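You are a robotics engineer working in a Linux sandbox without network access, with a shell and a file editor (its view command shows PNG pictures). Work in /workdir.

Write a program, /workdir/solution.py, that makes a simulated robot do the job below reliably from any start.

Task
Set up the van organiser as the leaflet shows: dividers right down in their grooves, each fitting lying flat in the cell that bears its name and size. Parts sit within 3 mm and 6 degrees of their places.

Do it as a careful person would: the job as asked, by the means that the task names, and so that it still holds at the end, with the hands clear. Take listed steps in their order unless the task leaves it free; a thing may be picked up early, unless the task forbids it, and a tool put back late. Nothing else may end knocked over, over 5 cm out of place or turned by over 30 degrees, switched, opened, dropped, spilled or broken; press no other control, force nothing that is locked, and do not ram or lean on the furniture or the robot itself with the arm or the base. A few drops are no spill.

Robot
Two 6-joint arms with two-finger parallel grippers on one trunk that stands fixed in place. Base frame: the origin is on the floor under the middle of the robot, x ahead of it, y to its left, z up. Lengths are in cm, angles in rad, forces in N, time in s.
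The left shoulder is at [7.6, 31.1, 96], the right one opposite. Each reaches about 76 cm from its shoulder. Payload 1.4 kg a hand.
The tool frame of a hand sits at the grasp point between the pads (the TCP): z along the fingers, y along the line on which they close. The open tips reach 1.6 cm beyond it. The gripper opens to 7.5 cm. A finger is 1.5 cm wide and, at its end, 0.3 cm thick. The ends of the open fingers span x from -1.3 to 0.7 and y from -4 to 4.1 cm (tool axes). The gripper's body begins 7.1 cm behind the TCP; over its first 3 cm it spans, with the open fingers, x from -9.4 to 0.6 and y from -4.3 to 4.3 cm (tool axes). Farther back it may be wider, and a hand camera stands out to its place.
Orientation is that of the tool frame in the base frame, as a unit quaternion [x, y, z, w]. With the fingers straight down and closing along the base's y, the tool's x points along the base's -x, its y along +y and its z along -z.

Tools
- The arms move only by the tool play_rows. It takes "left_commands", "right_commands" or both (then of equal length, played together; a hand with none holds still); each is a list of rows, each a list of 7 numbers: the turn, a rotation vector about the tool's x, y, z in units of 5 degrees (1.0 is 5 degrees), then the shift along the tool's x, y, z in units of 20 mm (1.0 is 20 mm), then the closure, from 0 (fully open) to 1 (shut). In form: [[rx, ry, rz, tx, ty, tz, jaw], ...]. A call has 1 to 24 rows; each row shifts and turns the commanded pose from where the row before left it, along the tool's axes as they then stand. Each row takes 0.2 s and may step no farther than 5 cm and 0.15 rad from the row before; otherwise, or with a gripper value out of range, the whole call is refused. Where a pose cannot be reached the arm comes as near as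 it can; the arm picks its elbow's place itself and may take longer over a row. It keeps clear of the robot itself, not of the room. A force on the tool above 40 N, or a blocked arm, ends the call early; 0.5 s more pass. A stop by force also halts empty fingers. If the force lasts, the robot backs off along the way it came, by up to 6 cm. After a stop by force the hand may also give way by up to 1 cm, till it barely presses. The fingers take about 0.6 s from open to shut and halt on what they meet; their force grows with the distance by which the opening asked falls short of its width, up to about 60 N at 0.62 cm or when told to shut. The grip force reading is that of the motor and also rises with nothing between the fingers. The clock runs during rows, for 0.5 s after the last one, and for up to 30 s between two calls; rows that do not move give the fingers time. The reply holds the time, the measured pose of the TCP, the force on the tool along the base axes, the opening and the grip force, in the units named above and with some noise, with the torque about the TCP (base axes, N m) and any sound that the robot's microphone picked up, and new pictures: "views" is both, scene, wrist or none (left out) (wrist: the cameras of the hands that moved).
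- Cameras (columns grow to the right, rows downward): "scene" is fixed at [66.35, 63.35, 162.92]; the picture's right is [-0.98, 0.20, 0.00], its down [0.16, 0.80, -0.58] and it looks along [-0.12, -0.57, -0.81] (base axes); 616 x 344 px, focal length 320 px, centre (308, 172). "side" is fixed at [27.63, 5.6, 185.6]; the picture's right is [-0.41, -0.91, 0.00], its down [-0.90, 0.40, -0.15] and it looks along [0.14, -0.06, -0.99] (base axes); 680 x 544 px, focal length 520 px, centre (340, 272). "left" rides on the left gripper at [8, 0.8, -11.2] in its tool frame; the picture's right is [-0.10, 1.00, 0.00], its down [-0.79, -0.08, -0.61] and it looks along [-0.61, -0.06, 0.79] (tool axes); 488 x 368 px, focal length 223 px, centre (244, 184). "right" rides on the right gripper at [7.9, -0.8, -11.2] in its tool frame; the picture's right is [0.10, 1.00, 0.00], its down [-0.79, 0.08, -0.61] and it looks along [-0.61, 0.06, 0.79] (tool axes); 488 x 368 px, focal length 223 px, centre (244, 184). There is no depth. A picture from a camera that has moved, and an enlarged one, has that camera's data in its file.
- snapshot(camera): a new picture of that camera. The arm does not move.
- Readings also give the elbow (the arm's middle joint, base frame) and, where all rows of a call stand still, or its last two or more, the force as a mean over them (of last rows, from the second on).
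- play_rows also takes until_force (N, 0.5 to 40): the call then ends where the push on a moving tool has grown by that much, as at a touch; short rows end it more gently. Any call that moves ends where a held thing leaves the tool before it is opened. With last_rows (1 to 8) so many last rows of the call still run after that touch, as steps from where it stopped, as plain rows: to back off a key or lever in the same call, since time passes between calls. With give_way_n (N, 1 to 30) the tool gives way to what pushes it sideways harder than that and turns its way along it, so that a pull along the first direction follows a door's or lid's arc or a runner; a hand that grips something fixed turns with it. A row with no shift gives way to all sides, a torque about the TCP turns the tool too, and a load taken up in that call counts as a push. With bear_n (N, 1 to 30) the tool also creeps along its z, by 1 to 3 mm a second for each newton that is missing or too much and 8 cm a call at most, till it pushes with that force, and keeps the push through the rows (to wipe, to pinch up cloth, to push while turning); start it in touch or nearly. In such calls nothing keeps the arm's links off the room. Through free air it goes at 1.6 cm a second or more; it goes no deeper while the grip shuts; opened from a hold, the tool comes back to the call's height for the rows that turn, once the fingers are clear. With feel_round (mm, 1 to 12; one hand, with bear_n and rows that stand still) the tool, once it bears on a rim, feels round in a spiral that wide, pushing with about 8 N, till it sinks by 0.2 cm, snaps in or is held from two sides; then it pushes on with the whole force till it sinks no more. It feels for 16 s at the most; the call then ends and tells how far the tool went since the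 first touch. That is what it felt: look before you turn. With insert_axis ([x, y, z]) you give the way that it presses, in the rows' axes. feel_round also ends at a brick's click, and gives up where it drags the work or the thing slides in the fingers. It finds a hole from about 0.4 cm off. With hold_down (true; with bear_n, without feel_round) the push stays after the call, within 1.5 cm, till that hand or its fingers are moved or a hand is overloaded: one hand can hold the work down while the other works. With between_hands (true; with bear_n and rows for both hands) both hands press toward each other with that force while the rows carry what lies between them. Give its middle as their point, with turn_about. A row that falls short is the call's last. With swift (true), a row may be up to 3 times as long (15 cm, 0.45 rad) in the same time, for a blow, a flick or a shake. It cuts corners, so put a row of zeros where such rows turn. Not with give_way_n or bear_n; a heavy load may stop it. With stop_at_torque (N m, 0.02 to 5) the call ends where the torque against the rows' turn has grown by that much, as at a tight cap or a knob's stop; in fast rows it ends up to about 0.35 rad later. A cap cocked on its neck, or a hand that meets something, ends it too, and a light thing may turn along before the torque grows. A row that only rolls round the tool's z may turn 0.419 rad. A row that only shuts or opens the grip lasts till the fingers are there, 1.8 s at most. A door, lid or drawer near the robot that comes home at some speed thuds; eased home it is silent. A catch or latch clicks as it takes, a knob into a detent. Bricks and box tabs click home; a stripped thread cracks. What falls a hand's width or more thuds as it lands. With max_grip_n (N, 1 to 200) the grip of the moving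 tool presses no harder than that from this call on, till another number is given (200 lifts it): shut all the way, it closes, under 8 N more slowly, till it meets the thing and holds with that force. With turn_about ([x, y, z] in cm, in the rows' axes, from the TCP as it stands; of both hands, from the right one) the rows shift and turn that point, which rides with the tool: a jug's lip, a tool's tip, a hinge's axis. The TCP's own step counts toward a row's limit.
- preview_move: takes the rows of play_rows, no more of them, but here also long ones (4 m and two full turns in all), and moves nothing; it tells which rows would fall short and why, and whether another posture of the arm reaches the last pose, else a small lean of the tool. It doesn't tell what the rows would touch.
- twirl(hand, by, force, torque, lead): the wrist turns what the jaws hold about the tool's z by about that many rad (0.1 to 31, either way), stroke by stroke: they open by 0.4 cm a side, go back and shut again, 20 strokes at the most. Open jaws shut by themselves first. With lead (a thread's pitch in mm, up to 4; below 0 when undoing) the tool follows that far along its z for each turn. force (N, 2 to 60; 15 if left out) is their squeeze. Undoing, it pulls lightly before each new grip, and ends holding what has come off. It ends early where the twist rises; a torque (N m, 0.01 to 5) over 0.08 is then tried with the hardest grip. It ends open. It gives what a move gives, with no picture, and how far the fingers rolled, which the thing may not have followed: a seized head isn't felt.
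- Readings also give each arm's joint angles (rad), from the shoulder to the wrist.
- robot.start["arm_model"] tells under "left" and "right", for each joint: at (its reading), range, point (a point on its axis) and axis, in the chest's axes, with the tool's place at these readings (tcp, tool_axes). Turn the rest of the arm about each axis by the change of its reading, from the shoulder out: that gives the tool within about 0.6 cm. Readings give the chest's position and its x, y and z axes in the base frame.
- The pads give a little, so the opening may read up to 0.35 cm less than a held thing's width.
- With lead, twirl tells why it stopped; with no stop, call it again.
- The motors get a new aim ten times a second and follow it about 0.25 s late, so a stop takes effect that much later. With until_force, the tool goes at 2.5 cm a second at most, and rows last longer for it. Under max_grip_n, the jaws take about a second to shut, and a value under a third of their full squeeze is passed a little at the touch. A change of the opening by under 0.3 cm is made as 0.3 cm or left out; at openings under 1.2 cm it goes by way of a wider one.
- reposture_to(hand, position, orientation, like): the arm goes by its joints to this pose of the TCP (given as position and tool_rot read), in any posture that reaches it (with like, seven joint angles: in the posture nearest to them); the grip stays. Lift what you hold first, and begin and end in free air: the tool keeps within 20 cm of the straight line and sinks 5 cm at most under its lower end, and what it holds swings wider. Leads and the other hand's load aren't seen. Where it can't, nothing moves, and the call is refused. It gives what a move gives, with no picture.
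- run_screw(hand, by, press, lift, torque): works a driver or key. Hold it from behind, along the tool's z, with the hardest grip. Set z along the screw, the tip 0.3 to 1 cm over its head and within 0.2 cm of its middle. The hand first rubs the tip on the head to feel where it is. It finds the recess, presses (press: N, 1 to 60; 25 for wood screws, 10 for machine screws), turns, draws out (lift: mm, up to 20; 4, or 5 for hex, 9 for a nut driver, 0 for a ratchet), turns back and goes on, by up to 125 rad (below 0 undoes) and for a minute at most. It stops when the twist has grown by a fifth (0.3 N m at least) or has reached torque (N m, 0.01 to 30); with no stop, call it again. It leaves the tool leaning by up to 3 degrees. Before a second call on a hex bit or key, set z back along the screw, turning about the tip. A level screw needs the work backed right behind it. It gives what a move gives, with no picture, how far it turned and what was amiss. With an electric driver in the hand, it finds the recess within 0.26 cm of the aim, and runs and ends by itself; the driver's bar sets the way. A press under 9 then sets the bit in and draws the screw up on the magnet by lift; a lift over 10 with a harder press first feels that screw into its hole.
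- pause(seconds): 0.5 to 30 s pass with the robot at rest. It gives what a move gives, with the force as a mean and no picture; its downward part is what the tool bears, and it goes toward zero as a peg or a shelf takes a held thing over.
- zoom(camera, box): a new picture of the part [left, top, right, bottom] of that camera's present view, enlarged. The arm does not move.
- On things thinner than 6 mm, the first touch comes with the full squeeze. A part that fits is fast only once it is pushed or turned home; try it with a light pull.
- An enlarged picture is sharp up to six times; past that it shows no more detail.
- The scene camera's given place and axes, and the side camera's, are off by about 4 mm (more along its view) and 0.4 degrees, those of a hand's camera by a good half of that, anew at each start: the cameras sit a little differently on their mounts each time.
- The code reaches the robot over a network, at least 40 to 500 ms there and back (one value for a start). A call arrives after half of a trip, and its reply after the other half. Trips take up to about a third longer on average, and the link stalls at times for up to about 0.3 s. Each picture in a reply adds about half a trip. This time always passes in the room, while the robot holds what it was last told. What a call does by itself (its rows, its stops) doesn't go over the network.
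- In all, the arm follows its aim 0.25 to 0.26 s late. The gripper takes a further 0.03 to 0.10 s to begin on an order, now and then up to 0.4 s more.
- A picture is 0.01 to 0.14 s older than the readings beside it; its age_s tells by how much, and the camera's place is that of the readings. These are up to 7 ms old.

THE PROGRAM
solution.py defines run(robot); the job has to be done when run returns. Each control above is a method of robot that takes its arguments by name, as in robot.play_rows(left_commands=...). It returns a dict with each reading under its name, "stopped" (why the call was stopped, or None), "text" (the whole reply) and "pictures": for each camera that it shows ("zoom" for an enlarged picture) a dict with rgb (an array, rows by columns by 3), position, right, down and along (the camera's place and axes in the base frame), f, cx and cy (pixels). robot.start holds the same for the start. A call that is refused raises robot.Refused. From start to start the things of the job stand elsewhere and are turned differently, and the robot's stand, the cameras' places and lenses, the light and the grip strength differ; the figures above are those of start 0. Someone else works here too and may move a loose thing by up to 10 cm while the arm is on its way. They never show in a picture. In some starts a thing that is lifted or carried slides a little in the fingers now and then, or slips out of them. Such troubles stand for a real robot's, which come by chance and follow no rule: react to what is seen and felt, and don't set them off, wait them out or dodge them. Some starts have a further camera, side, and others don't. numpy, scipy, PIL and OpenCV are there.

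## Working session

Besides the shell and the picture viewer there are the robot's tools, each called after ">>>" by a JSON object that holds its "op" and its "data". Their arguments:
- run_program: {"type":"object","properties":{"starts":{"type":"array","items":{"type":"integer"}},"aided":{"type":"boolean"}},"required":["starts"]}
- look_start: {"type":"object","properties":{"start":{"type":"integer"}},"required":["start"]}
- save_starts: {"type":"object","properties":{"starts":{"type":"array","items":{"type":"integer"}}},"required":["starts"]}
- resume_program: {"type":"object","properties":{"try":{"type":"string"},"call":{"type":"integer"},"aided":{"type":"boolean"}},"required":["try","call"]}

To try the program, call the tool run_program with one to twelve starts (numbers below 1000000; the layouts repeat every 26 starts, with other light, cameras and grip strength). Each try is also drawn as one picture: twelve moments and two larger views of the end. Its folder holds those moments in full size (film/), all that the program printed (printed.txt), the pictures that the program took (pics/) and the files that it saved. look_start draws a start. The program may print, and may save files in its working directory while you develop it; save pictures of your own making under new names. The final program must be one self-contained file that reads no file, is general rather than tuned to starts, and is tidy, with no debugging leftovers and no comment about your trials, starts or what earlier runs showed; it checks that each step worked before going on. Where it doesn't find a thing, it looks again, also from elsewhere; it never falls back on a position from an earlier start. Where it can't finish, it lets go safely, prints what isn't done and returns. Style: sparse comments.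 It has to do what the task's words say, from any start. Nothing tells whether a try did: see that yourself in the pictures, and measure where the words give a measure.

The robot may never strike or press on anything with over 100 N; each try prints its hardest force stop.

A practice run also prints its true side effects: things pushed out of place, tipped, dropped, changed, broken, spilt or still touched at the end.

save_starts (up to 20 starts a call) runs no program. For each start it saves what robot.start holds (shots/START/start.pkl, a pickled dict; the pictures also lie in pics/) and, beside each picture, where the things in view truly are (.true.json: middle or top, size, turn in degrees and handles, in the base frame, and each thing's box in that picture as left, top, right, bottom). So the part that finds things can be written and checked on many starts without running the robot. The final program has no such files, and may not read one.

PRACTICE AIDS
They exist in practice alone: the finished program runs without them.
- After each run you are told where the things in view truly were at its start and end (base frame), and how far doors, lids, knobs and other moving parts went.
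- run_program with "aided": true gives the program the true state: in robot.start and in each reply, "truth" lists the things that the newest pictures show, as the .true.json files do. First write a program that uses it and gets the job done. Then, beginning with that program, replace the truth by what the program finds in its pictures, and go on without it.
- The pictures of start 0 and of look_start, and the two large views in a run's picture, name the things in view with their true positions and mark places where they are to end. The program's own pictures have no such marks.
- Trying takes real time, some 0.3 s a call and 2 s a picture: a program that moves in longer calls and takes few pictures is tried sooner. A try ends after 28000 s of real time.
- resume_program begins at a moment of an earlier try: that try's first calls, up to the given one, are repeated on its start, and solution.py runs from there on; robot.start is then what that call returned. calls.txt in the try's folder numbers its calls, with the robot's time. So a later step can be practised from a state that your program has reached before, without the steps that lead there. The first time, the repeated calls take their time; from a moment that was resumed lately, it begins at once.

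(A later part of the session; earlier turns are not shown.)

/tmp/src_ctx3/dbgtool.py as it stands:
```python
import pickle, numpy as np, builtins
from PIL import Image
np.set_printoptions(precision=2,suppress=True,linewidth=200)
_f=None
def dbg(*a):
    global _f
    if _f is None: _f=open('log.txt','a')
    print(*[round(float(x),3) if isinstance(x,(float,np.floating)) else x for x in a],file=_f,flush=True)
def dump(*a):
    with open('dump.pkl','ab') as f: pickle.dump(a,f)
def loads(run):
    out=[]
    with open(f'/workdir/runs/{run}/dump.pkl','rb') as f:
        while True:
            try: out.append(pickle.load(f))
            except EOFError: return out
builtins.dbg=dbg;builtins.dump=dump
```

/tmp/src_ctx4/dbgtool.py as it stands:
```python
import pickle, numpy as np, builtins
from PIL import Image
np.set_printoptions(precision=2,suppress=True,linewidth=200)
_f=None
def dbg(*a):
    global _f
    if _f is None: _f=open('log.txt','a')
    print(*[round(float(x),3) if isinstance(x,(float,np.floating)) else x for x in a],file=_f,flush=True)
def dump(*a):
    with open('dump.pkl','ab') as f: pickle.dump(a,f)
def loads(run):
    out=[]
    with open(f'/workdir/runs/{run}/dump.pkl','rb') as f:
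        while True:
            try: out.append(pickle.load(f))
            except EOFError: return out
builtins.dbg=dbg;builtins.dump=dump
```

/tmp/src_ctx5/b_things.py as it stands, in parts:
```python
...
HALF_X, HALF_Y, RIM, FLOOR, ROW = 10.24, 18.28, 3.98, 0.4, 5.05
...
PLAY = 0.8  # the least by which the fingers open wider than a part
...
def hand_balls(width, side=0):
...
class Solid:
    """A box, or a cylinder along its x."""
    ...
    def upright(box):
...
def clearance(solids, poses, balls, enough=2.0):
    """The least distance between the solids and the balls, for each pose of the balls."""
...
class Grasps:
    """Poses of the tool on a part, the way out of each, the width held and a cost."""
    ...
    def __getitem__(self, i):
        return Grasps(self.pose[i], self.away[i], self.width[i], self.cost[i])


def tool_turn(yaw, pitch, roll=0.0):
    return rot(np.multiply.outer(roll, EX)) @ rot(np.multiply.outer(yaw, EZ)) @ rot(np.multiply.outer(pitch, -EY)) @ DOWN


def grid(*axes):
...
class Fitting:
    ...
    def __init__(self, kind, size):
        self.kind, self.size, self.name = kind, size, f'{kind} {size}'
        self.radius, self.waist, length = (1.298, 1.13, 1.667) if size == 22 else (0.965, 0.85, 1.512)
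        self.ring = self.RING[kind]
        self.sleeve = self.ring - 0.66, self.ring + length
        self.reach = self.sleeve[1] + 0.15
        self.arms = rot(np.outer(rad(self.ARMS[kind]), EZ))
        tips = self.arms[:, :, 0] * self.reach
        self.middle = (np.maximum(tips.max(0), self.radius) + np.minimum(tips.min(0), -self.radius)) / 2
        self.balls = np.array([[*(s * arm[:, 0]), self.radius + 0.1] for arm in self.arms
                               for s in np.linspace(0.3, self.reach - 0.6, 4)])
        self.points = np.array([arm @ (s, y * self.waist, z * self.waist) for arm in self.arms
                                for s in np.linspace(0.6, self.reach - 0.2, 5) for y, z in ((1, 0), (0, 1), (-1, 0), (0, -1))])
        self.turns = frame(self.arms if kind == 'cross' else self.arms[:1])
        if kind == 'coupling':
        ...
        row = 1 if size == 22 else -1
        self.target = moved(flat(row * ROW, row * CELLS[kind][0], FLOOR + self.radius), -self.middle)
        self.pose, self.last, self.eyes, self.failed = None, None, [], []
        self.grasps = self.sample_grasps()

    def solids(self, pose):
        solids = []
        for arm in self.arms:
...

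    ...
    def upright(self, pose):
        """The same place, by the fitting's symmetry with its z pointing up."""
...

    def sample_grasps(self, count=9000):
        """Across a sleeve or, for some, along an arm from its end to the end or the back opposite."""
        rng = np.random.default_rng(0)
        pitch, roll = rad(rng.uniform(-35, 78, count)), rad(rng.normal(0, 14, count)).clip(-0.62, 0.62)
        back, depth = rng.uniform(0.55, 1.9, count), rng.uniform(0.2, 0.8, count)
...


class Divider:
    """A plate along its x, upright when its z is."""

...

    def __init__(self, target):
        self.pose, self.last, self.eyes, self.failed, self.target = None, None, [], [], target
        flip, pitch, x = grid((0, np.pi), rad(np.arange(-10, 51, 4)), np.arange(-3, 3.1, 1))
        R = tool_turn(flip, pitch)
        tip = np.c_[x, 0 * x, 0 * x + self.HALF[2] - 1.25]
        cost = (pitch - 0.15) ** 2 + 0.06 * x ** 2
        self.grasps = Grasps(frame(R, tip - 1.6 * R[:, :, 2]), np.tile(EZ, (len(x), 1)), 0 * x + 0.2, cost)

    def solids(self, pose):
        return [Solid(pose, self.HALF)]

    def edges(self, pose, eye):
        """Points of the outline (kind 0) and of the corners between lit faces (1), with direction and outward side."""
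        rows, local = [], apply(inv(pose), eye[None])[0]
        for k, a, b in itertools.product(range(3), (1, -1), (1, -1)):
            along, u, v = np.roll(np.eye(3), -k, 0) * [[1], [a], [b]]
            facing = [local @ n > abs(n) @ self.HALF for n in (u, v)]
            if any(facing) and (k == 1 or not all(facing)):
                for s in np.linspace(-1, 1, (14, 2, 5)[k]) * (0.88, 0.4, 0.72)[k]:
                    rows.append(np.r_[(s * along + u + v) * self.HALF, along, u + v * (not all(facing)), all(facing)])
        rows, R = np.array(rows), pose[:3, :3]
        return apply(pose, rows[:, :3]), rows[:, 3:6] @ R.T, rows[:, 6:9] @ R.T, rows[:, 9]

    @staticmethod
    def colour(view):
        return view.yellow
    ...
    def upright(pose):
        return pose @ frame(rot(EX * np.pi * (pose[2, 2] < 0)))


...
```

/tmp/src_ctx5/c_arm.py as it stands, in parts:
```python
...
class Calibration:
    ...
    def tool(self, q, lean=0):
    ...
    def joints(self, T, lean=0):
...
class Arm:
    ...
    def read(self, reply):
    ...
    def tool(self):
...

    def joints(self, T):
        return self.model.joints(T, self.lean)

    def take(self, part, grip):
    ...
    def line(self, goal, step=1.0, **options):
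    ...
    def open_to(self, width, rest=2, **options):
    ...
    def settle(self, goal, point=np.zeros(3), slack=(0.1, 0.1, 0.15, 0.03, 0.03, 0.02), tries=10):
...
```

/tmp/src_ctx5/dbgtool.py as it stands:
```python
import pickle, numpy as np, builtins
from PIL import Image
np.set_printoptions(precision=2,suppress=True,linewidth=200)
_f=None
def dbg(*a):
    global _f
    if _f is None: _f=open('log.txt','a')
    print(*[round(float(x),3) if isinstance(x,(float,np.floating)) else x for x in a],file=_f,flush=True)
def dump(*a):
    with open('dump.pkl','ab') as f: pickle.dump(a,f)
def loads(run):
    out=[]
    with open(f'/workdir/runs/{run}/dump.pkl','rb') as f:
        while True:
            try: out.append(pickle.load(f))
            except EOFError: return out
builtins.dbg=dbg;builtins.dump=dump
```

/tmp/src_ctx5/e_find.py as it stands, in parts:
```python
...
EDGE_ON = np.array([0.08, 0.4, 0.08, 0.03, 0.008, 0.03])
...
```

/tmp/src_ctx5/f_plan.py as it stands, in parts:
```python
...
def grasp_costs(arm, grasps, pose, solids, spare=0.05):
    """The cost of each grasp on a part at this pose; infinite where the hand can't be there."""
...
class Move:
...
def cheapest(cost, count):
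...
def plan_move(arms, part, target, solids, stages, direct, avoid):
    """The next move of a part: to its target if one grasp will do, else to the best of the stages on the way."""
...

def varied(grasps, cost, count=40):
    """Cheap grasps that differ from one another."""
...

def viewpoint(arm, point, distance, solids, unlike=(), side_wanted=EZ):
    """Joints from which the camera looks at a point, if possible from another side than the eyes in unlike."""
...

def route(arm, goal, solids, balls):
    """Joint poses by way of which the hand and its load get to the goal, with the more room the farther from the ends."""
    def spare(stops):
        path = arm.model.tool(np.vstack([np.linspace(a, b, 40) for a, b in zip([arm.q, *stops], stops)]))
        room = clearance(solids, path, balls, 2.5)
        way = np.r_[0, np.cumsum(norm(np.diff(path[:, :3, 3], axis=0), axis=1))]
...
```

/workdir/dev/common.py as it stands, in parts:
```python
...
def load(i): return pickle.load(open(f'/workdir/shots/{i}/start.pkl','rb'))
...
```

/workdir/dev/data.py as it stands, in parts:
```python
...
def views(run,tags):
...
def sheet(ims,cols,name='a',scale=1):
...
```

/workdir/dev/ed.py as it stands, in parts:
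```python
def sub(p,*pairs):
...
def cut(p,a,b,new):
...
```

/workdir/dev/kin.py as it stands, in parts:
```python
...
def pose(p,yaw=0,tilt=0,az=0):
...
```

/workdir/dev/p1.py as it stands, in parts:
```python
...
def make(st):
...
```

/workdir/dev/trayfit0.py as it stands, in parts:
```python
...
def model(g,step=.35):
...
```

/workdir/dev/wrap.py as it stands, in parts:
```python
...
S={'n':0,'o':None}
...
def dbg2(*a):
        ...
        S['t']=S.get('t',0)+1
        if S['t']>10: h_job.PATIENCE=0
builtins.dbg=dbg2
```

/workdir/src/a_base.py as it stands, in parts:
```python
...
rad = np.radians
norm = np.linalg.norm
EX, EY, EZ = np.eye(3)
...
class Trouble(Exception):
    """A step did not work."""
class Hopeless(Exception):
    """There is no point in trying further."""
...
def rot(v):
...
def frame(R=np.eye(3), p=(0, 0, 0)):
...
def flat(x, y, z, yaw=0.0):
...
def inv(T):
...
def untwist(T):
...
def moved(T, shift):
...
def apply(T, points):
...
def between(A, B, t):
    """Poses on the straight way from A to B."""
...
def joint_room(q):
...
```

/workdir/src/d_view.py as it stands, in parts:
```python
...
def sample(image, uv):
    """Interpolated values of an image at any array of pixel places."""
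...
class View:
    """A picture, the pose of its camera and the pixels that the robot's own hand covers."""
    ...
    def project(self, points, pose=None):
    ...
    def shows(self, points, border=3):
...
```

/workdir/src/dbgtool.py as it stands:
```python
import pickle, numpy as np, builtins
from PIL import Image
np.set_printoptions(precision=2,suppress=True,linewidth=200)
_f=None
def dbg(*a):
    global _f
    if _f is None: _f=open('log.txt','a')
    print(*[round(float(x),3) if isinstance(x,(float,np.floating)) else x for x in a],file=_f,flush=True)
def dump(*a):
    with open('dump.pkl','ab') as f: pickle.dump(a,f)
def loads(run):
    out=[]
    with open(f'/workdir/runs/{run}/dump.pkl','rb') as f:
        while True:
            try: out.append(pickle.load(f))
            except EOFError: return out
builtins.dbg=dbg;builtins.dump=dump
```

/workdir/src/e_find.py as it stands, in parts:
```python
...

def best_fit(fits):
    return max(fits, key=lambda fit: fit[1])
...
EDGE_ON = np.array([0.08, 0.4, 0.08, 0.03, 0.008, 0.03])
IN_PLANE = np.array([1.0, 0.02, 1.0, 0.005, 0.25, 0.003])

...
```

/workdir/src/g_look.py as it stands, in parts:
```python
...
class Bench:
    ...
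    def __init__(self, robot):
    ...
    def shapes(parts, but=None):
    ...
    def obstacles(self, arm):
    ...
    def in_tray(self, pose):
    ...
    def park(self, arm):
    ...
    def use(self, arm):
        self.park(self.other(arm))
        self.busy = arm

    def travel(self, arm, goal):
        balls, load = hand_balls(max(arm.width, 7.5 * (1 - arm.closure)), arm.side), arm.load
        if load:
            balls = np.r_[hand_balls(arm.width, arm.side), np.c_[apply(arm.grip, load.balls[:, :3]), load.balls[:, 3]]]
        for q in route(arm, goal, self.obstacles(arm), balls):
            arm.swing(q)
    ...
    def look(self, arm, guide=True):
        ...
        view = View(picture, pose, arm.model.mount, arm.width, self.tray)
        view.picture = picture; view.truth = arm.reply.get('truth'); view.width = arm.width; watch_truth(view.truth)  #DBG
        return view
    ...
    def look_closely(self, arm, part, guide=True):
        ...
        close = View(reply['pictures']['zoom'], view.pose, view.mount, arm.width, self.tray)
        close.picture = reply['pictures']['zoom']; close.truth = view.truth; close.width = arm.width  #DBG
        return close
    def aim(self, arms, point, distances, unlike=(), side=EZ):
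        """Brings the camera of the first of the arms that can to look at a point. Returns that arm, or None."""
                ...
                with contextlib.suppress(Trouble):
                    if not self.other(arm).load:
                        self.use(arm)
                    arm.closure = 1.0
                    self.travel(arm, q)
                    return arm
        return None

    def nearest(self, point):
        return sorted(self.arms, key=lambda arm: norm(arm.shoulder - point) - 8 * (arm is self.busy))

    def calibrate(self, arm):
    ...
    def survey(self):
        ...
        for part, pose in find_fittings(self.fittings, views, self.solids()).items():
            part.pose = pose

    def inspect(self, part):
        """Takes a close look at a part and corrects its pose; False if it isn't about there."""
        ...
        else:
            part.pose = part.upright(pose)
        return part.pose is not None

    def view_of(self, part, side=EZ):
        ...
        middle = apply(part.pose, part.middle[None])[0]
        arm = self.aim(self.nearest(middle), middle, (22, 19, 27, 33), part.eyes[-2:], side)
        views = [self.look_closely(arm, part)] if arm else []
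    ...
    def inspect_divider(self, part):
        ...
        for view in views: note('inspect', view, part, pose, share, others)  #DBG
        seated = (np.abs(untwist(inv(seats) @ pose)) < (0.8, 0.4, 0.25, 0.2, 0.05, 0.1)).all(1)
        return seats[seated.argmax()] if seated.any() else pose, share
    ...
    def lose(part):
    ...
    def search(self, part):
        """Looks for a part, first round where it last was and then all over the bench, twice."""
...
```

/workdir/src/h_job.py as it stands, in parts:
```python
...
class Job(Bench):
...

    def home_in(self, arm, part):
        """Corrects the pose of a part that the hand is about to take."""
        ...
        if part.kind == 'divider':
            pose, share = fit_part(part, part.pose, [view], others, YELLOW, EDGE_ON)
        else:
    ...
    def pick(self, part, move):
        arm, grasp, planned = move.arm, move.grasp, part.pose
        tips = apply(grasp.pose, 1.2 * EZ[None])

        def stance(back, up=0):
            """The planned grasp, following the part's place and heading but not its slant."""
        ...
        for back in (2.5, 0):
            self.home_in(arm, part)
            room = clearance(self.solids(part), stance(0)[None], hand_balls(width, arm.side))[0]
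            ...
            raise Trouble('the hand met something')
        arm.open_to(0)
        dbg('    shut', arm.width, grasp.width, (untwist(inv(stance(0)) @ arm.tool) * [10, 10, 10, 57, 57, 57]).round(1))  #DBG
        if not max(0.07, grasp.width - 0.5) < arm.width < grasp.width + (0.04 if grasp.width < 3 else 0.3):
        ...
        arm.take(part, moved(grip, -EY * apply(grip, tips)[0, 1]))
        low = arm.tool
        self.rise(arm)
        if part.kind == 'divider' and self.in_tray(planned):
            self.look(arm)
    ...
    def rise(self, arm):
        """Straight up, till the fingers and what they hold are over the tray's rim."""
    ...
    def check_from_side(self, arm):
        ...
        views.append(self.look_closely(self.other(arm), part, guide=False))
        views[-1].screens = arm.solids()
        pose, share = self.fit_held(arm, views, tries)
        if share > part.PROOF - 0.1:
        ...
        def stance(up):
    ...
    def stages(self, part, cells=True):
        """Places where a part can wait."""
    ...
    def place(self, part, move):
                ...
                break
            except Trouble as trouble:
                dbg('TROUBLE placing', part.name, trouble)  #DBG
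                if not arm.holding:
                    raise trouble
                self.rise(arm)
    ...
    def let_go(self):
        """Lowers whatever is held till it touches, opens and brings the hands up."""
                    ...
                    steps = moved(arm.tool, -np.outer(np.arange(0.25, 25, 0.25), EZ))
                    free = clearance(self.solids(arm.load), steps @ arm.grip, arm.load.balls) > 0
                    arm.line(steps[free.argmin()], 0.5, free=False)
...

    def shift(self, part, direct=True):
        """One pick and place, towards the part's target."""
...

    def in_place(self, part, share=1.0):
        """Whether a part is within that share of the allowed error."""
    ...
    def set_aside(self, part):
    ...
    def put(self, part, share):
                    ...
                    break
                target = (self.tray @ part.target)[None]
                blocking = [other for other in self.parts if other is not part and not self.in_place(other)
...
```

```bash
cd /workdir; python3 - <<'EOF'
import sys; sys.path.insert(0,'dev')
from ed import *
sub('b_things.py','''        return Grasps(self.pose[i], self.away[i], self.width[i], self.cost[i])
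''','''        return Grasps(*[values[i] for values in vars(self).values()])

    def __add__(self, other):
        return Grasps(*map(np.concatenate, zip(vars(self).values(), vars(other).values())))
''','self.grasps = self.sample_grasps()','self.grasps = self.sample_grasps(np.random.default_rng(0))',
'''    def sample_grasps(self, count=9000):''','''    def sample_grasps(self, rng, count=9000):''',
'''        rng = np.random.default_rng(0)
        pitch, roll''','''        pitch, roll''')
sub('f_plan.py','''def varied(grasps, cost, count=40):''','''def add_grasps(arms, part, solids, rng):
    """More grasps for a fitting that is hard to get at."""
    for _ in range(14):
        g = part.sample_grasps(rng)
        part.grasps += g[np.isfinite([grasp_costs(arm, g, part.pose, solids) for arm in arms]).any(0)][:150]


def varied(grasps, cost, count=40):''')
EOF
cat > dev/p3.py <<'EOF'
from p1 import *
for st,k in ((22,5),(13,6),(4,6),(21,6),(25,6),(22,1),(22,2)):
    J=make(st);p=J.fittings[k]
    for d in J.parts[:6+k]: d.pose=d.target
    P0=p.pose.copy()
    for dx in (0,.3,.6):
        p.pose=moved(P0,EX*dx);s='%d %s +%.1f'%(st,p.name,dx);g0=p.grasps
        for n in range(2):
            t0=time.time()
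            if n: add_grasps(J.arms,p,J.solids(p),J.rng)
            m=plan_move(J.arms,p,p.target,J.solids(p),J.stages(p),True,lambda a,g:0)
            if m.arm is None: s+=' | FAIL';continue
            T=p.pose@m.grasp.pose
            s+=' | %.1f w %.1f room %.3f free %.2f z %s %.0fs'%(m.cost,m.grasp.width,joint_room(m.arm.joints(T)),clearance(J.solids(p),T[None],hand_balls(m.grasp.width+PLAY,m.arm.side))[0],T[:3,2],time.time()-t0)
        print(s,flush=True);p.grasps=g0
EOF
cd dev; python3 p3.py
```

```text
22 tee 15 +0.0 | 13.4 w 4.6 room 0.072 free 0.24 z [ 0.72  0.32 -0.62] 0s | 8.9 w 1.9 room 0.205 free 0.11 z [ 0.65  0.43 -0.63] 6s
22 tee 15 +0.3 | 8.9 w 1.9 room 0.338 free 0.13 z [ 0.69  0.39 -0.61] 0s | 8.0 w 1.9 room 0.247 free 0.19 z [ 0.67  0.38 -0.64] 6s
22 tee 15 +0.6 | 7.1 w 1.9 room 0.154 free 0.32 z [ 0.66  0.35 -0.67] 1s | 6.9 w 1.9 room 0.226 free 0.26 z [ 0.67  0.34 -0.66] 6s
13 elbow 15 +0.0 | 14.3 w 4.6 room 0.100 free 0.08 z [ 0.65 -0.44 -0.61] 0s | 13.0 w 4.6 room 0.249 free 0.06 z [ 0.68 -0.41 -0.61] 5s
13 elbow 15 +0.3 | 14.1 w 4.6 room 0.224 free 0.01 z [ 0.68 -0.37 -0.63] 0s | 11.9 w 4.6 room 0.122 free 0.21 z [ 0.67 -0.41 -0.62] 5s
13 elbow 15 +0.6 | 11.0 w 4.6 room 0.162 free 0.26 z [ 0.68 -0.37 -0.63] 0s | 11.0 w 4.6 room 0.162 free 0.26 z [ 0.68 -0.37 -0.63] 4s
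4 elbow 15 +0.0 | 10.4 w 4.6 room 0.389 free 0.53 z [ 0.69 -0.1  -0.71] 0s | 9.9 w 4.6 room 0.395 free 0.44 z [ 0.69 -0.09 -0.71] 5s
4 elbow 15 +0.3 | 10.2 w 4.6 room 0.347 free 0.70 z [ 0.69 -0.1  -0.71] 0s | 10.3 w 4.6 room 0.368 free 0.55 z [ 0.7  -0.11 -0.71] 6s
4 elbow 15 +0.6 | 10.0 w 4.6 room 0.383 free 0.58 z [ 0.71 -0.1  -0.7 ] 0s | 10.5 w 4.6 room 0.310 free 0.49 z [ 0.69 -0.09 -0.71] 6s
21 elbow 15 +0.0 | 10.0 w 1.9 room 0.145 free 0.19 z [ 0.7  -0.25 -0.67] 0s | 8.7 w 1.9 room 0.118 free 0.27 z [ 0.69 -0.3  -0.65] 6s
21 elbow 15 +0.3 | 10.5 w 1.9 room 0.270 free 0.19 z [ 0.74 -0.25 -0.62] 0s | 9.6 w 1.9 room 0.121 free 0.26 z [ 0.71 -0.31 -0.63] 6s
21 elbow 15 +0.6 | 10.6 w 1.9 room 0.215 free 0.19 z [ 0.74 -0.25 -0.62] 0s | 8.6 w 1.9 room 0.155 free 0.28 z [ 0.72 -0.31 -0.62] 6s
25 elbow 15 +0.0 | 10.0 w 4.6 room 0.118 free 0.48 z [ 0.74 -0.15 -0.66] 0s | 9.5 w 4.6 room 0.226 free 0.49 z [ 0.75 -0.15 -0.64] 6s
25 elbow 15 +0.3 | 10.4 w 4.6 room 0.201 free 0.32 z [ 0.76 -0.13 -0.64] 0s | 10.2 w 4.6 room 0.188 free 0.41 z [ 0.76 -0.15 -0.64] 6s
25 elbow 15 +0.6 | 10.7 w 4.6 room 0.135 free 0.32 z [ 0.76 -0.13 -0.64] 0s | 10.5 w 4.6 room 0.092 free 0.42 z [ 0.75 -0.15 -0.64] 6s
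22 tee 22 +0.0 | 6.5 w 2.6 room 0.202 free 0.45 z [ 0.73  0.01 -0.68] 0s | 7.0 w 2.6 room 0.180 free 0.87 z [ 0.74  0.1  -0.67] 6s
22 tee 22 +0.3 | 6.9 w 2.6 room 0.135 free 0.45 z [ 0.73  0.01 -0.68] 0s | 6.2 w 2.6 room 0.246 free 0.66 z [ 0.76  0.04 -0.65] 6s
22 tee 22 +0.6 | 7.3 w 2.6 room 0.283 free 0.24 z [ 0.63  0.31 -0.71] 0s | 7.4 w 2.6 room 0.140 free 0.85 z [ 0.76  0.09 -0.65] 6s
22 elbow 22 +0.0 | 6.9 w 2.6 room 0.382 free 0.71 z [ 0.5   0.44 -0.75] 0s | 6.6 w 2.6 room 0.427 free 0.57 z [ 0.52  0.43 -0.74] 6s
22 elbow 22 +0.3 | 7.5 w 2.6 room 0.577 free 0.58 z [ 0.56  0.44 -0.7 ] 0s | 7.4 w 2.6 room 0.438 free 0.67 z [ 0.52  0.44 -0.73] 5s
22 elbow 22 +0.6 | 7.3 w 2.6 room 0.545 free 0.58 z [ 0.56  0.44 -0.7 ] 0s | 6.9 w 2.6 room 0.375 free 0.59 z [ 0.52  0.43 -0.74] 6s
```

```bash
cd /workdir; sed -n 377,408p runs/019_start22/log.txt | cut -c1-900; grep -n "left the tool" -B6 -A2 runs/019_start22/calls.txt runs/018_start7/calls.txt | head -40; grep -n "left the tool" runs/*/log.txt | cut -c1-200
```

```text
PUT coupling 22 right 2.2 from [-15.7 -22.    1.3] to [  4.8 -15.1   1.7] w 2.596 z [ 0.51 -0.08 -0.86] 1229.3
      look right [-1.82 -3.59 -0.55] [ 0  0 78 87] 
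    109 home coupling 22 0.79 d [-0.7 -1.  -0.3 -0.   0.6 -0. ] ERR [ 1.3  0.5 -0.4] yaw -0.3 tilt 1/0
      look right [-1.37 -1.71 -0.02] [ 0  0 60 69] 
    110 home coupling 22 0.70 d [-1.6 -0.6 -0.3  0.  -0.3  0.1] ERR [ 2.9  0.7 -0.7] yaw -0.3 tilt 0/0
    at [ 0.4  0.8  1.  -0.1 -0.1  0.1]
    shut 2.46 2.596 [ 0.3  1.2  1.  -0.3 -0.1  0.1]
STOP right stopped in row 5 (right hand): the held thing left the tool; the commanded pose is now the measured one "clock: 1247.1\nleft_position: [23.37, 48.76, 101.03]\nleft_tool_rot: [0.001, 1.0, 0.007, 0.009]\nleft_wrist_force: [0.5, -0.4, -0.2]\nleft_torque: [0.04, -0.03, 0.03]\nleft_gripper_width: 0.0\nleft_grip_force: 40.0\nleft_joint angles: [-0.712, 0.044, 0.0, 1.66, 1.417, 1.569, -0.712]\nleft_elbow: [8.4, 31.99, 122.41]\nright_position: [39.34, -14.35, 84.09]\nright_tool_rot: [0.093, 0.96, -0.029, 0.264]\nright_wrist_force: [0.2, -0.2, 0.1]\nright_torque: [-0.03, -0.02, -0.04]\nright_gripper_width: 0.0\nright_grip_force: 35.6\nright_joint angles: [0.525, 0.276, 0.0, 2.124, 0.323, 1.92, 0.646]\nright_elbow: [13.99, -25.39, 121.39]\nright joints allow a turn about the tool's z of: [1.396, -2.793]\nchest position: [-0.0, -0.01, 96.0]\nchest axes: [[1.0, 0.0, 0.0], [0.0, 1.0, 0.0],
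TROUBLE placing coupling 22 the arm was stopped
TROUBLE coupling 22 the arm was stopped
      look right [4.95 3.43 0.79] [26 27 75 76] 
MOVED large coupling [-15.7 -22.    1.3] -> [-20.9 -20.1   0.1] 22 -7.0
      look right [-0.28 -0.19 -0.37] [150 164 215 258] 
      look right [-1.26 -1.32 -0.91] [ 98 101 165 168] 
      look right [ 1.39 -2.54 -0.33] [ 44  57 185 203] 
      look right [-0.64 -1.13 -0.05] [ 40  46 122 138] 
    cover cross 22 0.922 0.001
    cover tee 22 0.951 0.003
    cover elbow 22 0.597 0.396
    cover cross 15 0.507 2.383
    cover tee 15 0.696 0.092
    cover elbow 15 0.524 1.308
    cover coupling 15 0.342 0.0
    stray coupling 22 [-19.5 -20.    0.8] 0.343 [-20.38 -19.69   1.68]
    stray coupling 22 [-8.5 21.5  0.2] 0.151 [-9.24 18.28  2.27]
    stray coupling 22 [-10.5  16.5   2.6] 0.155 [-9.45 17.78  2.42]
    stray coupling 22 [-12.5  11.5   5. ] 0.139 [-10.2   15.65   3.46]
      look right [-1.19  0.72  4.66] [ 51  55  70 110] 
    111 inspect coupling 22 0.89 d [  8.9  -4.9 -13.6  -7.5 -44.8  17.9] ERR [-0.1  1.2 -0. ] yaw -0.1 tilt 0/22
PUT coupling 22 right 2.3 from [-20.9 -20.    0.1] to [  4.8 -14.8   1.7] w 2.596 z [ 0.49 -0.04 -0.87] 1280.0
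      look right [-2.93  0.83  0.39] [  0   0  96 107] 
    112 home coupling 22 0.76 d [ 0.1  0.5 -0.3  0.  -0.5 -0.1] ERR [ 0.   1.7 -0.3] yaw -0.2 tilt 1/22
runs/018_start7/log.txt:381:STOP right stopped in row 7 (right hand): the held thing left the tool; the commanded pose is now the measured one "clock: 1349.4\nleft_position: [22.06, 47.5, 100.6]\nleft
runs/019_start22/log.txt:384:STOP right stopped in row 5 (right hand): the held thing left the tool; the commanded pose is now the measured one "clock: 1247.1\nleft_position: [23.37, 48.76, 101.03]\nl
```

```bash
cd /workdir; grep -n " 124[0-9]\.\| 1239\." runs/019_start22/calls.txt | head -20; head -3 runs/019_start22/calls.txt; grep -n " 134[0-9]\." runs/018_start7/calls.txt | head; sed -n 374,384p runs/018_start7/log.txt | cut -c1-520; grep -h "grip " runs/019_start22/log.txt runs/018_start7/log.txt | awk '{print}' | python3 -c "
import sys,re,numpy as np
for l in sys.stdin:
    d=np.array(re.search(r'd \[(.*?)\]',l).group(1).split(),float)
    if abs(d[:3]).max()>2.5 or abs(d[3:]).max()>3: print(l[:150],end='\n' if len(l)>150 else '')
"
```

```text
741:741 1239.0 s play_rows
742:742 1239.2 s zoom
743:743 1241.3 s play_rows
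744:744 1242.5 s play_rows
745:745 1244.7 s play_rows
746:746 1247.1 s play_rows
747:747 1247.9 s reposture_to
748:748 1249.1 s play_rows
1 5.0 s play_rows
2 9.4 s play_rows
3 10.2 s play_rows
812:812 1340.2 s play_rows
813:813 1340.4 s zoom
814:814 1342.6 s play_rows
815:815 1343.4 s play_rows
816:816 1343.6 s zoom
817:817 1345.6 s play_rows
818:818 1346.8 s play_rows
819:819 1349.4 s play_rows
PUT cross 15 right 1.9 from [ -1.  -25.7   1. ] to [ -5.2 -12.5   1.4] w 1.93 z [ 0.24  0.02 -0.97] 1332.3
      look right [-0.06 -1.21  0.4 ] [ 41  41 120 124] 
    117 home cross 15 0.77 d [ 0.9  0.  -0.6 -0.2 -0.2  0.3] ERR [ 0.2 -1.  -0.9] yaw 0.0 tilt 0/0
      look right [-0.2  -0.35  0.85] [31 31 87 89] 
    118 home cross 15 0.67 d [ 0.  -0.7  0.2 -0.1 -0.   0. ] ERR [ 0.9 -0.9 -0.7] yaw 0.0 tilt 0/0
    at [-0.3 -0.   0.2 -0.   0.  -0.1]
    shut 1.79 1.93 [-0.4 -0.3  0.8  0.1 -0.2 -0.1]
STOP right stopped in row 7 (right hand): the held thing left the tool; the commanded pose is now the measured one "clock: 1349.4\nleft_position: [22.06, 47.5, 100.6]\nleft_tool_rot: [0.002, 1.0, 0.011, 0.003]\nleft_wrist_force: [-0.9, 0.1, -0.1]\nleft_torque: [-0.03, -0.04, 0.01]\nleft_gripper_width: 4.6\nleft_grip_force: 0.1\nleft_joint angles: [-0.7, -0.024, 0.0, 1.745, 1.401, 1.585, -0.703]\nleft_elbow: [7.01, 30.92, 122.4]\nright_position: [52.6, -24.02, 79.89]\nright_tool_rot: [-0.024, 0.996, 0.005, 0.092]\nr
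TROUBLE cross 15 the arm was stopped
      look right [-1.32  0.44 -1.38] [109 115 218 224] 
      look right [ 2.2   0.58 -0.07] [280 280 351 351] 
    7 grip divider 0.97 d [ 3.   0.   0.4 -0.  -0.7 -0. ] ERR [ 0.4 -0.3 -0.3] yaw -0.1 tilt 2/2 tray [1.2 0. ] -0.2/0
    72 grip cross 22 0.34 d [ 0.4 -0.1  2.3 -3.3 -0.2  0.7] ERR [ 1.5 -1.8 -5.6] yaw 1.5 tilt 5/23 tray [-0.5 -0.9] -0.3/0
    74 grip cross 22 0.66 d [ -0.8   1.2   7.9 -18.    9.9  -3. ] ERR [ 0.5 -1.4 -0.5] yaw -3.9 tilt 21/21 tray [-0.4 -1.4] -0.2/0
    75 grip cross 22 0.66 d [ -0.8   1.2   7.9 -18.    9.9  -3. ] ERR [ 0.5 -1.4 -0.5] yaw -3.9 tilt 21/21 tray [-0.4 -1.4] -0.2/0
    87 grip elbow 22 0.67 d [-6.5 -2.9 -3.1 -3.9 -3.1  5.2] ERR [  0.4 -10.3  -2.6] yaw 6.2 tilt 5/2
    145 grip coupling 15 0.84 d [-12.3   0.8   2.7   0.3   0.9  -0. ] ERR [  1.9 -11.   -0.3] yaw 0.2 tilt 1/1
```

```bash
cd /workdir/dev; cat > q4.py <<'EOF'
from q2 import *
from data import sheet
ims=[]
with open('/workdir/runs/019_start4/dump.pkl','rb') as f:
    while len(ims)<4:
        e=pickle.load(f)
        if e[0]=='note' and e[7]=='grip' and e[8]=='divider':
            v=View(e[1],e[2],e[3],e[4]);P=e[10]
            x,z=np.meshgrid(np.arange(-5.4,5.4,.0125),np.arange(2.3,-2.3,-.0125))
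            pts=apply(P,np.stack([x,0*x,z],-1));im=sample(v.rgb,v.project(pts))
            for sx in(-1,1):
                for sz in (-1,1): cv2.circle(im,(int((sx*4.85+5.4)/.0125),int((2.3-sz*1.8)/.0125)),2,(255,0,0),-1)
            ims.append(im)
sheet(ims,2,'a',1)
EOF
python3 q4.py
```

```text
(no output)
```

View /workdir/view/a.png

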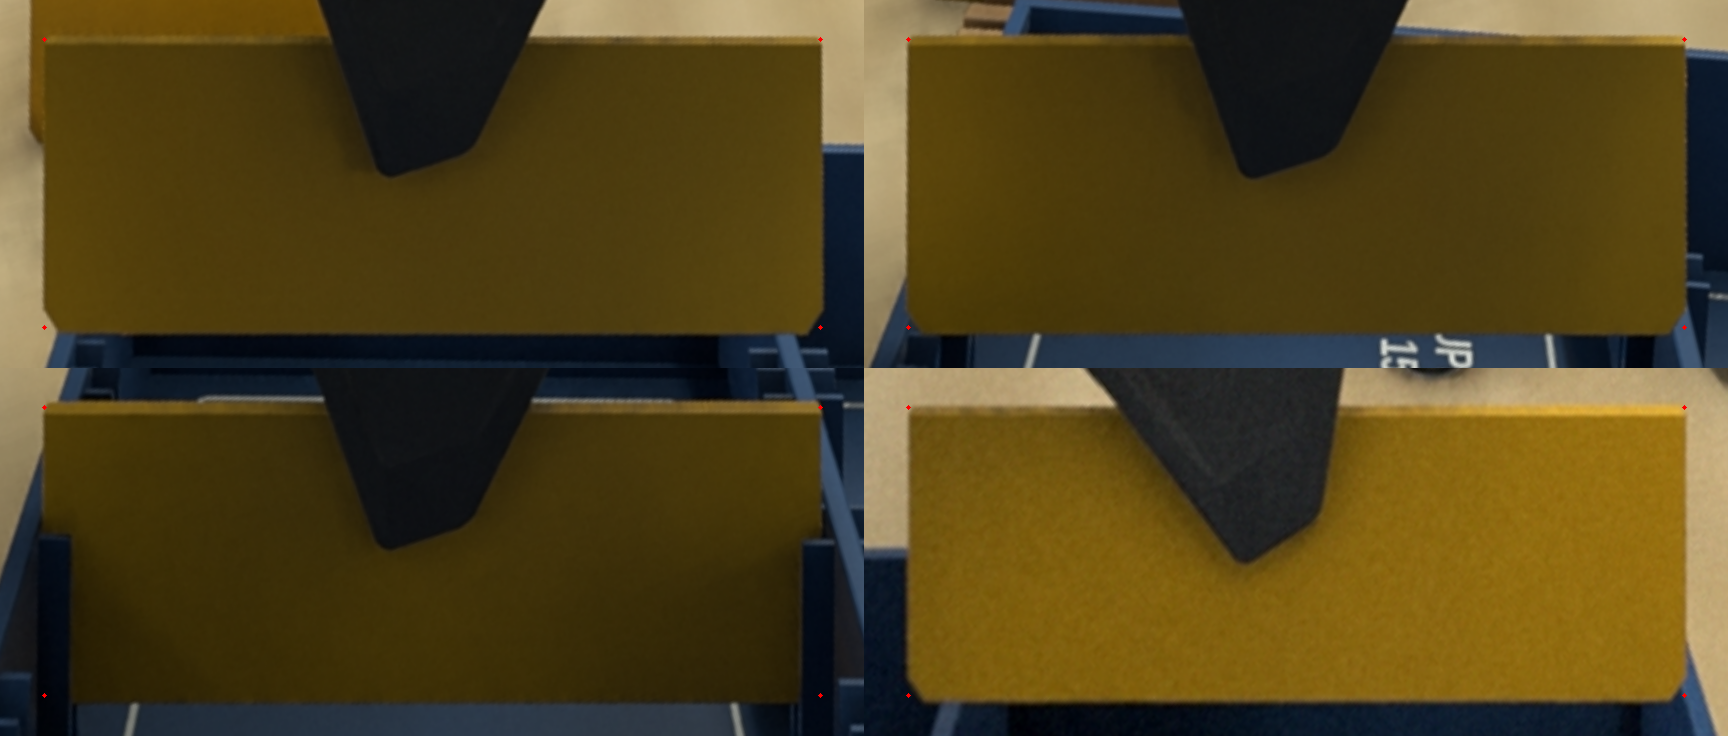

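```bash
cd /workdir; python3 - <<'EOF'
import sys; sys.path.insert(0,'dev')
from ed import *
cut('b_things.py','''    def __init__(self, target):
        self.pose, self.last''','''    def solids(self, pose):
        return [Solid(pose, self.HALF)]''','''    def __init__(self, target):
        self.pose, self.last, self.eyes, self.failed, self.hemmed_in = None, None, [], [], False
        self.target = target
        self.grasps = self.by_faces(0, np.arange(-3, 3.1, 1), np.arange(-10, 51, 4))
        self.makeshift = self.by_edges()
        for side in range(4):
            self.makeshift += self.by_faces(side, (-3, -2, 2, 3) if side % 2 == 0 else (-0.8, 0, 0.8), np.arange(-50, 51, 10))

    def by_faces(self, side, places, pitches):
        """Grasps over one edge; side 0 is the top."""
        flip, pitch, x = grid((0, np.pi), rad(pitches), places)
        R, turn = tool_turn(flip, pitch), frame(rot(EY * side * np.pi / 2))
        tip = np.c_[x, 0 * x, 0 * x + self.HALF[0 if side % 2 else 2] - 1.25]
        cost = (pitch - 0.15) ** 2 + 0.06 * x ** 2
        return Grasps(turn @ frame(R, tip - 1.6 * R[:, :, 2]), np.tile(turn[:3, 2], (len(x), 1)), 0 * x + 0.2, cost)

    def by_edges(self):
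        """Grasps with the very tips on the two long edges, for a plate that lies on its face."""
        face, flip, pitch, x = grid((1, -1), (0, np.pi), rad(np.arange(-30, 46, 5)), np.arange(-3.5, 3.6, 0.5))
        R, turn = tool_turn(flip, pitch), frame(rot(np.outer(face, EX) * np.pi / 2))
        tip = np.c_[x, 0 * x, 0.05 + 0.62 * np.abs(np.sin(pitch))]
        cost = 1 + 8 * pitch ** 2 + 0.4 * (np.abs(x) - 1.8) ** 2
        return Grasps(turn @ frame(R, tip - 1.6 * R[:, :, 2]), turn[:, :3, 2], 0 * x + 2 * self.HALF[2], cost)

''')
sub('b_things.py','''self.pose, self.last, self.eyes, self.failed = None, None, [], []''','''self.pose, self.last, self.eyes, self.failed, self.hemmed_in = None, None, [], [], False''',
'''        return pose @ frame(rot(EX * np.pi * (pose[2, 2] < 0)))''','''        return pose @ frame(rot(EX * np.pi * (pose[2, 2] < -0.9)))''',
'''"""A plate along its x, upright when its z is."""''','''"""A plate along its x, upright when its z is. Its two lower corners are bevelled."""''')
sub('e_find.py','''def best_fit(fits):''','''def bevels_below(pose, views):
    """Whether more is missing of the two corners at a divider's -z than of those at its +z."""
    inward, total = np.arange(-0.25, 0.9, 0.02), 0
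    for view, x, z in itertools.product(views, (1, -1), (1, -1)):
        u, v = np.meshgrid(x * (Divider.HALF[0] - inward), z * (Divider.HALF[2] - inward))
        points = apply(pose, np.stack([u, 0 * u, v], -1))
        patch = (sample(view.yellow, view.project(points)) + 1) / 2
        if view.shows(points).all() and patch[-12:, -12:].mean() > 0.8 and patch[:4, :4].mean() < 0.2:
            total -= z * np.clip((np.outer(patch[:, -12:].mean(1), patch[-12:].mean(0)) - patch).sum() * 0.02 ** 2, 0, 0.04) - z * 0.015
    dbg('    bevels', total)  #DBG
    return total > 0


def best_fit(fits):''','''IN_PLANE = np''','''FACE_ON = np.array([0.4, 0.02, 0.4, 0.005, 0.08, 0.005])
IN_PLANE = np''')
sub('f_plan.py','''def viewpoint(arm,''','''def plan_handover(giver, taker, solids, rng, count=6000):
    """Joints at which one hand holds a divider upright in the air, within easy reach of the other."""
    yaw, tilt = rng.normal(0, 0.5, count) + np.pi * rng.integers(2, size=count), rng.normal(0, 0.25, count)
    R = rot(np.outer(yaw, EZ)) @ rot(np.outer(tilt, EX))
    poses = frame(R, rng.uniform((-13, -22, 11), (2, 22, 19), (count, 3)))
    tools = poses @ inv(giver.grip)
    q = giver.joints(tools)
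    reach = np.max([joint_room(taker.joints(poses @ frame(tool_turn(flip, 0.25), EZ * up)))
                    for flip in (0, np.pi) for up in [5]], 0)
    cost = 4 * np.exp(-joint_room(q) / 0.2) + 4 * np.exp(-reach / 0.2) + 4 * tilt ** 2 + 0.08 * poses[:, 2, 3]
    cost += 2 * giver.side * tools[:, 1, 2]
    ok = cheapest(np.where(np.minimum(joint_room(q), reach) > 0.1, cost, np.inf), 500)
    ok = ok[clearance(solids, tools[ok], hand_balls(7.5, giver.side), 3.0) > 2.5] if len(ok) else ok
    return q[ok[0]] if len(ok) else None


def viewpoint(arm,''','''    reach = np.max([joint_room(taker.joints(poses @ frame(tool_turn(flip, 0.25), EZ * up)))
                    for flip in (0, np.pi) for up in [5]], 0)''','''    reach = np.max([joint_room(taker.joints(poses @ frame(tool_turn(flip, 0.25), 5 * EZ))) for flip in (0, np.pi)], 0)''')
sub('g_look.py','''        self.park(self.other(arm))
        self.busy = arm
''','''        if not self.other(arm).load:
            self.park(self.other(arm))
        self.busy = arm

    def correct(self, part, pose):
        part.pose = pose
        for arm in self.arms:
            if arm.load is part:
                arm.grip = inv(arm.tool) @ pose
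''','''        balls, load = hand_balls(max(arm.width, 7.5 * (1 - arm.closure)), arm.side), arm.load
        if load:
            balls = np.r_[hand_balls(arm.width, arm.side), np.c_[apply(arm.grip, load.balls[:, :3]), load.balls[:, 3]]]
        for q in route(arm, goal, self.obstacles(arm), balls):''','''        for q in route(arm, goal, self.obstacles(arm)):''',
'''                    if not self.other(arm).load:
                        self.use(arm)
''','''                    self.use(arm)
''','''        view.picture = picture; view.truth''','''        view.screens = self.other(arm).solids()
        view.picture = picture; view.truth''',
'''        close.picture = reply''','''        close.screens = view.screens
        close.picture = reply''',
'''            part.pose = part.upright(pose)
''','''            self.correct(part, part.upright(pose))
''','''        arm = self.aim(self.nearest(middle), middle,''','''        arm = self.aim([arm for arm in self.nearest(middle) if not arm.load], middle,''',
'''        seated = (np.abs(''','''        if abs(pose[2, 2]) < 0.9 and not bevels_below(pose, views):
            pose = pose @ frame(rot(EX * np.pi))
        seated = (np.abs(''')
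sub('f_plan.py','def route(arm, goal, solids, balls):','def route(arm, goal, solids):','clearance(solids, path, balls, 2.5)','clearance(solids, path, arm.balls(), 2.5)')
sub('c_arm.py','''    def joints(self, T):
        return self.model.joints(T, self.lean)
''','''    def balls(self):
        """The hand and its load, in the tool's frame."""
        if not self.load:
            return hand_balls(max(self.width, 7.5 * (1 - self.closure)), self.side)
        load = self.load.balls
        return np.r_[hand_balls(self.width, self.side), np.c_[apply(self.grip, load[:, :3]), load[:, 3]]]

    def joints(self, T):
        return self.model.joints(T, self.lean)
''')
sub('h_job.py','''    def home_in(self, arm, part):''','''    def home_in(self, arm, part, edgewise):''',
'''YELLOW, EDGE_ON)''','''YELLOW, FACE_ON if edgewise else EDGE_ON)''',
'''        part.pose = pose

    def pick''','''        self.correct(part, pose)

    def pick''','''        tips = apply(grasp.pose, 1.2 * EZ[None])
''','''        tips = apply(grasp.pose, 1.2 * EZ[None])
        edgewise = part.kind == 'divider' and grasp.width > 1
''','self.home_in(arm, part)','self.home_in(arm, part, edgewise)',
'''        arm.open_to(0)
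''','''        if edgewise:
            arm.settle(stance(0), EZ, (0.15, 0.15, 0.2, 0.012, 0.012, 0.03), 6)
            arm.line(stance(-0.7), 0.25, free=False)
            dbg('    pressed', (untwist(inv(stance(0)) @ arm.tool) * [10, 10, 10, 57, 57, 57]).round(1), arm.reply[arm.name + '_wrist_force'])  #DBG
        arm.open_to(0, max_grip_n=25 if edgewise else 200)
''','''        low = arm.tool
        self.rise(arm)
        if part.kind == 'divider' and self.in_tray(planned):''','''        giver, low = self.other(arm), arm.tool
        if giver.load:
            giver.load = None
            giver.open_to(giver.width + 2)
            giver.line(giver.tool @ flat(0, 0, -5))
            self.use(arm)
        self.rise(arm)
        if part.kind == 'divider' and self.in_tray(planned) and planned[2, 3] < RIM:''',
'''        views[-1].screens = arm.solids()
''','',
'''clearance(self.solids(arm.load), steps @ arm.grip, arm.load.balls) > 0''','''clearance(self.solids(arm.load), steps, arm.balls()) > 0''')
cut('h_job.py','    def shift(self, part, direct=True):','    def in_place(self','''    def hold_out(self, part):
        """Takes a fallen divider in any way and holds it upright in the air. Returns the hand that is to take it over."""
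        g, solids = part.makeshift, self.solids(part)
        costs = np.array([g.cost + self.wariness(part, arm, g) + grasp_costs(arm, g, part.pose, solids) for arm in self.arms])
        if not np.isfinite(costs.min()):
            raise Trouble('the hands cannot get at the divider')
        k, i = np.unravel_index(costs.argmin(), costs.shape)
        giver, taker = self.arms[k], self.arms[1 - k]
        dbg('PUT hold out', giver.name, costs.min(), part.pose[:3, 3], part.pose[:3, 1], g[i].width, g[i].pose[:3, 3], g[i].pose[:3, 2])  #DBG
        part.failed.append((giver, g[i].pose))
        self.pick(part, Move(arm=giver, grasp=g[i]))
        q = plan_handover(giver, taker, self.obstacles(giver), self.rng)
        if q is None:
            raise Trouble('the divider cannot be handed over')
        self.travel(giver, q)
        if not self.inspect(part):
            raise Trouble('the divider has slid in the fingers')
        return taker

    def wariness(self, part, arm, grasps):
        """The added cost of grasps like those that have failed, and of those in the other hand's way."""
        cost = sum(4 * np.exp(-norm(grasps.pose[:, :3, :3] - pose[:3, :3], axis=(1, 2)) / 0.4)
                   for failed, pose in part.failed if failed is arm)
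        for back in (0, 3) * bool(self.other(arm).load):
            tools = part.pose @ moved(grasps.pose, back * grasps.away)
            room = clearance(self.other(arm).solids(), tools, hand_balls(2.2, arm.side))
            cost = cost + np.where(room > 0.1, 2 * np.exp(-np.abs(room) / 0.5), np.inf)
        return cost

    def shift(self, part, direct=True):
        """One pick and place, towards the part's target."""
        def plan(arms):
            return plan_move(arms, part, self.tray @ part.target, self.solids(part), self.stages(part, direct), direct,
                             functools.partial(self.wariness, part))

        move = plan(self.arms)
        if part.kind == 'divider' and move.arm is None:
            move = plan([self.hold_out(part)])
        elif part.kind != 'divider' and move.cost > 9:
            add_grasps(self.arms, part, self.solids(part), self.rng)
            move = plan(self.arms)
        part.hemmed_in = move.arm is None
        if part.hemmed_in:
            raise Trouble(f'the hands cannot get at the {part.name}')
        move.tray = self.tray
        dbg('PUT', part.name, move.arm.name, round(move.cost, 1), 'from', part.pose[:3, 3].round(1), 'to', move.place[:3, 3].round(1), 'w', move.grasp.width, 'z', (part.pose @ move.grasp.pose)[:3, 2], max(a.reply['clock'] for a in self.arms))  #DBG
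        part.failed.append((move.arm, move.grasp.pose))
        self.pick(part, move)
        self.place(part, move)
        part.failed.pop()

    def in_the_way(self, part):
        """A stray part that lies in this one's place or, where the hands can't get at this one, beside it."""
        for other in self.parts:
            if other is not part and other.pose is not None and not self.in_place(other):
                at_target, beside = clearance(self.shapes([other]), np.array([self.tray @ part.target, part.pose]), part.balls, 9)
                if at_target < -0.1 or (part.hemmed_in and other.kind != 'divider' and beside < 4):
                    part.hemmed_in = False
                    return other
        return None

''')
cut('h_job.py','                target = (self.tray @ part.target)[None]','            except Trouble as trouble:\n                dbg(\'TROUBLE\', part.name, trouble)  #DBG\n                self.let_go()\n        return moves','''                other = self.in_the_way(part)
                self.set_aside(other) if other else self.shift(part)
''')
EOF
python3 - <<'EOF'
import re
s=open('/workdir/dev/wrap.py').read()
s=s.replace("S['t']>10","S['t']>16")
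s+='''
import json
if os.path.exists('/workdir/dev/inject.py'): exec(open('/workdir/dev/inject.py').read())
'''
open('/workdir/dev/wrap.py','w').write(s)
EOF
cat > dev/inject.py <<'EOF'
# practice only: lets go of dividers in mid air, to try the recovery
_place=Job.place
def place(self,part,move):
    arm=move.arm;k=S.setdefault('drops',0);seed=int(abs(self.robot.start['left_position'][0])*100)
    if part.kind=='divider' and not getattr(part,'dropped',0) and k<3:
        part.dropped=1;S['drops']+=1;rng=np.random.default_rng(seed+k)
        t=[1.0,0.0,0.6][(k+seed)%3]
        goal=moved(between(arm.tool,moved(move.place@inv(arm.grip),5.3*EZ),t),[rng.normal(0,.5),rng.normal(0,1.5),rng.uniform(0,2)])
        goal=frame(rot(rng.normal(0,.08,3))@goal[:3,:3],goal[:3,3])
        self.travel(arm,arm.joints(goal));dbg('DROP',t,part.pose[:3,3])
        arm.load=None;arm.open_to(3,rest=6);self.lose(part);raise Trouble('dropped for practice')
    return _place(self,part,move)
Job.place=place
_put=Job.put
def put(self,part,share):
    if part is self.dividers[3]: raise Hopeless('end of practice')
    return _put(self,part,share)
Job.put=put
EOF
cd dev; python3 -c "
import sys;sys.path[:0]=['/workdir/src']
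from p1 import *
J=make(6);d=J.dividers[0];print(len(d.makeshift.cost))
for P in (flat(-13,10,.1,.3)@frame(rot(EX*np.pi/2)),flat(-5,0,.5,1.4)@frame(rot(-EX*np.pi/2)),flat(5,0,4.1,0)@frame(rot(EX*np.pi/2))):
  d.pose=P;g=d.makeshift
  m=plan_move(J.arms,d,d.target,J.solids(d),J.stages(d),True,lambda a,g:0);print('std',m.cost)
  for a in J.arms:
    c=g.cost+grasp_costs(a,g,P,J.solids(d));i=c.argmin();print(a.name,c[i],g[i].width,(P@g[i].pose)[:3,2],g[i].pose[:3,3])
    a.load,a.grip=d,inv(g[i].pose);q=plan_handover(a,J.other(a),J.solids(d)+J.trunk,J.rng);a.load=None
    if q is not None: print('   ',q,(a.model.tool(q)@inv(g[i].pose))[:3].ravel(),a.model.tool(q)[:3,2])
"
```

```text
1268
std inf
left 3.426491227466297 3.6 [ 0.08  0.03 -1.  ] [-2.14  1.7   0.  ]
    [ 0.57  1.    1.71 -0.91  0.59  1.37] [  1.     0.08  -0.01  -3.06  -0.08   0.99  -0.13 -20.98  -0.     0.13   0.99  13.08] [ 0.01 -0.99 -0.13]
right 3.8144336958662453 3.6 [ 0.25  0.08 -0.97] [-2.41  1.76  0.  ]
    [ 0.77  1.44  0.99 -0.95  0.65 -1.51] [-0.99 -0.15 -0.01  0.45  0.15 -0.99 -0.06 21.06  0.   -0.06  1.   13.49] [-0.12  0.99  0.06]
std inf
left 3.427851310799533 3.6 [-0.01 -0.09 -1.  ] [ 2.14 -1.7   0.  ]
    [ 0.58  0.93  1.91 -0.98  0.64  1.32] [ -1.    -0.05  -0.01  -5.84   0.05  -0.98  -0.17 -18.87   0.    -0.17   0.98  11.52] [ 0.04 -0.98 -0.17]
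right 3.5184135520874213 3.6 [ 0.03  0.17 -0.98] [-2.28 -1.73  0.  ]
    [ 0.78  1.17  1.36 -0.77  0.72  1.41] [ 0.97 -0.24 -0.03 -6.55  0.24  0.96  0.12 18.35 -0.   -0.12  0.99 12.77] [-0.07  0.99 -0.12]
std inf
left 1.3168214271371714 3.6 [ 0.17  0.   -0.98] [-2.28  1.73  0.  ]
    [ 0.54  0.97  1.78 -0.86  0.57  1.26] [  0.98   0.17  -0.03  -3.63  -0.18   0.97  -0.17 -19.11  -0.     0.17   0.98  11.72] [ 0.   -0.99 -0.17]
right 3.291143980216358 3.6 [ 0.5   0.   -0.87] [-2.8   1.75  0.  ]
    [ 0.88  1.11  1.58 -0.98  0.63 -1.64] [ -0.96  -0.26   0.03 -11.5    0.26  -0.96   0.1   20.47   0.     0.1    0.99  12.04] [-0.26  0.96 -0.09]
```

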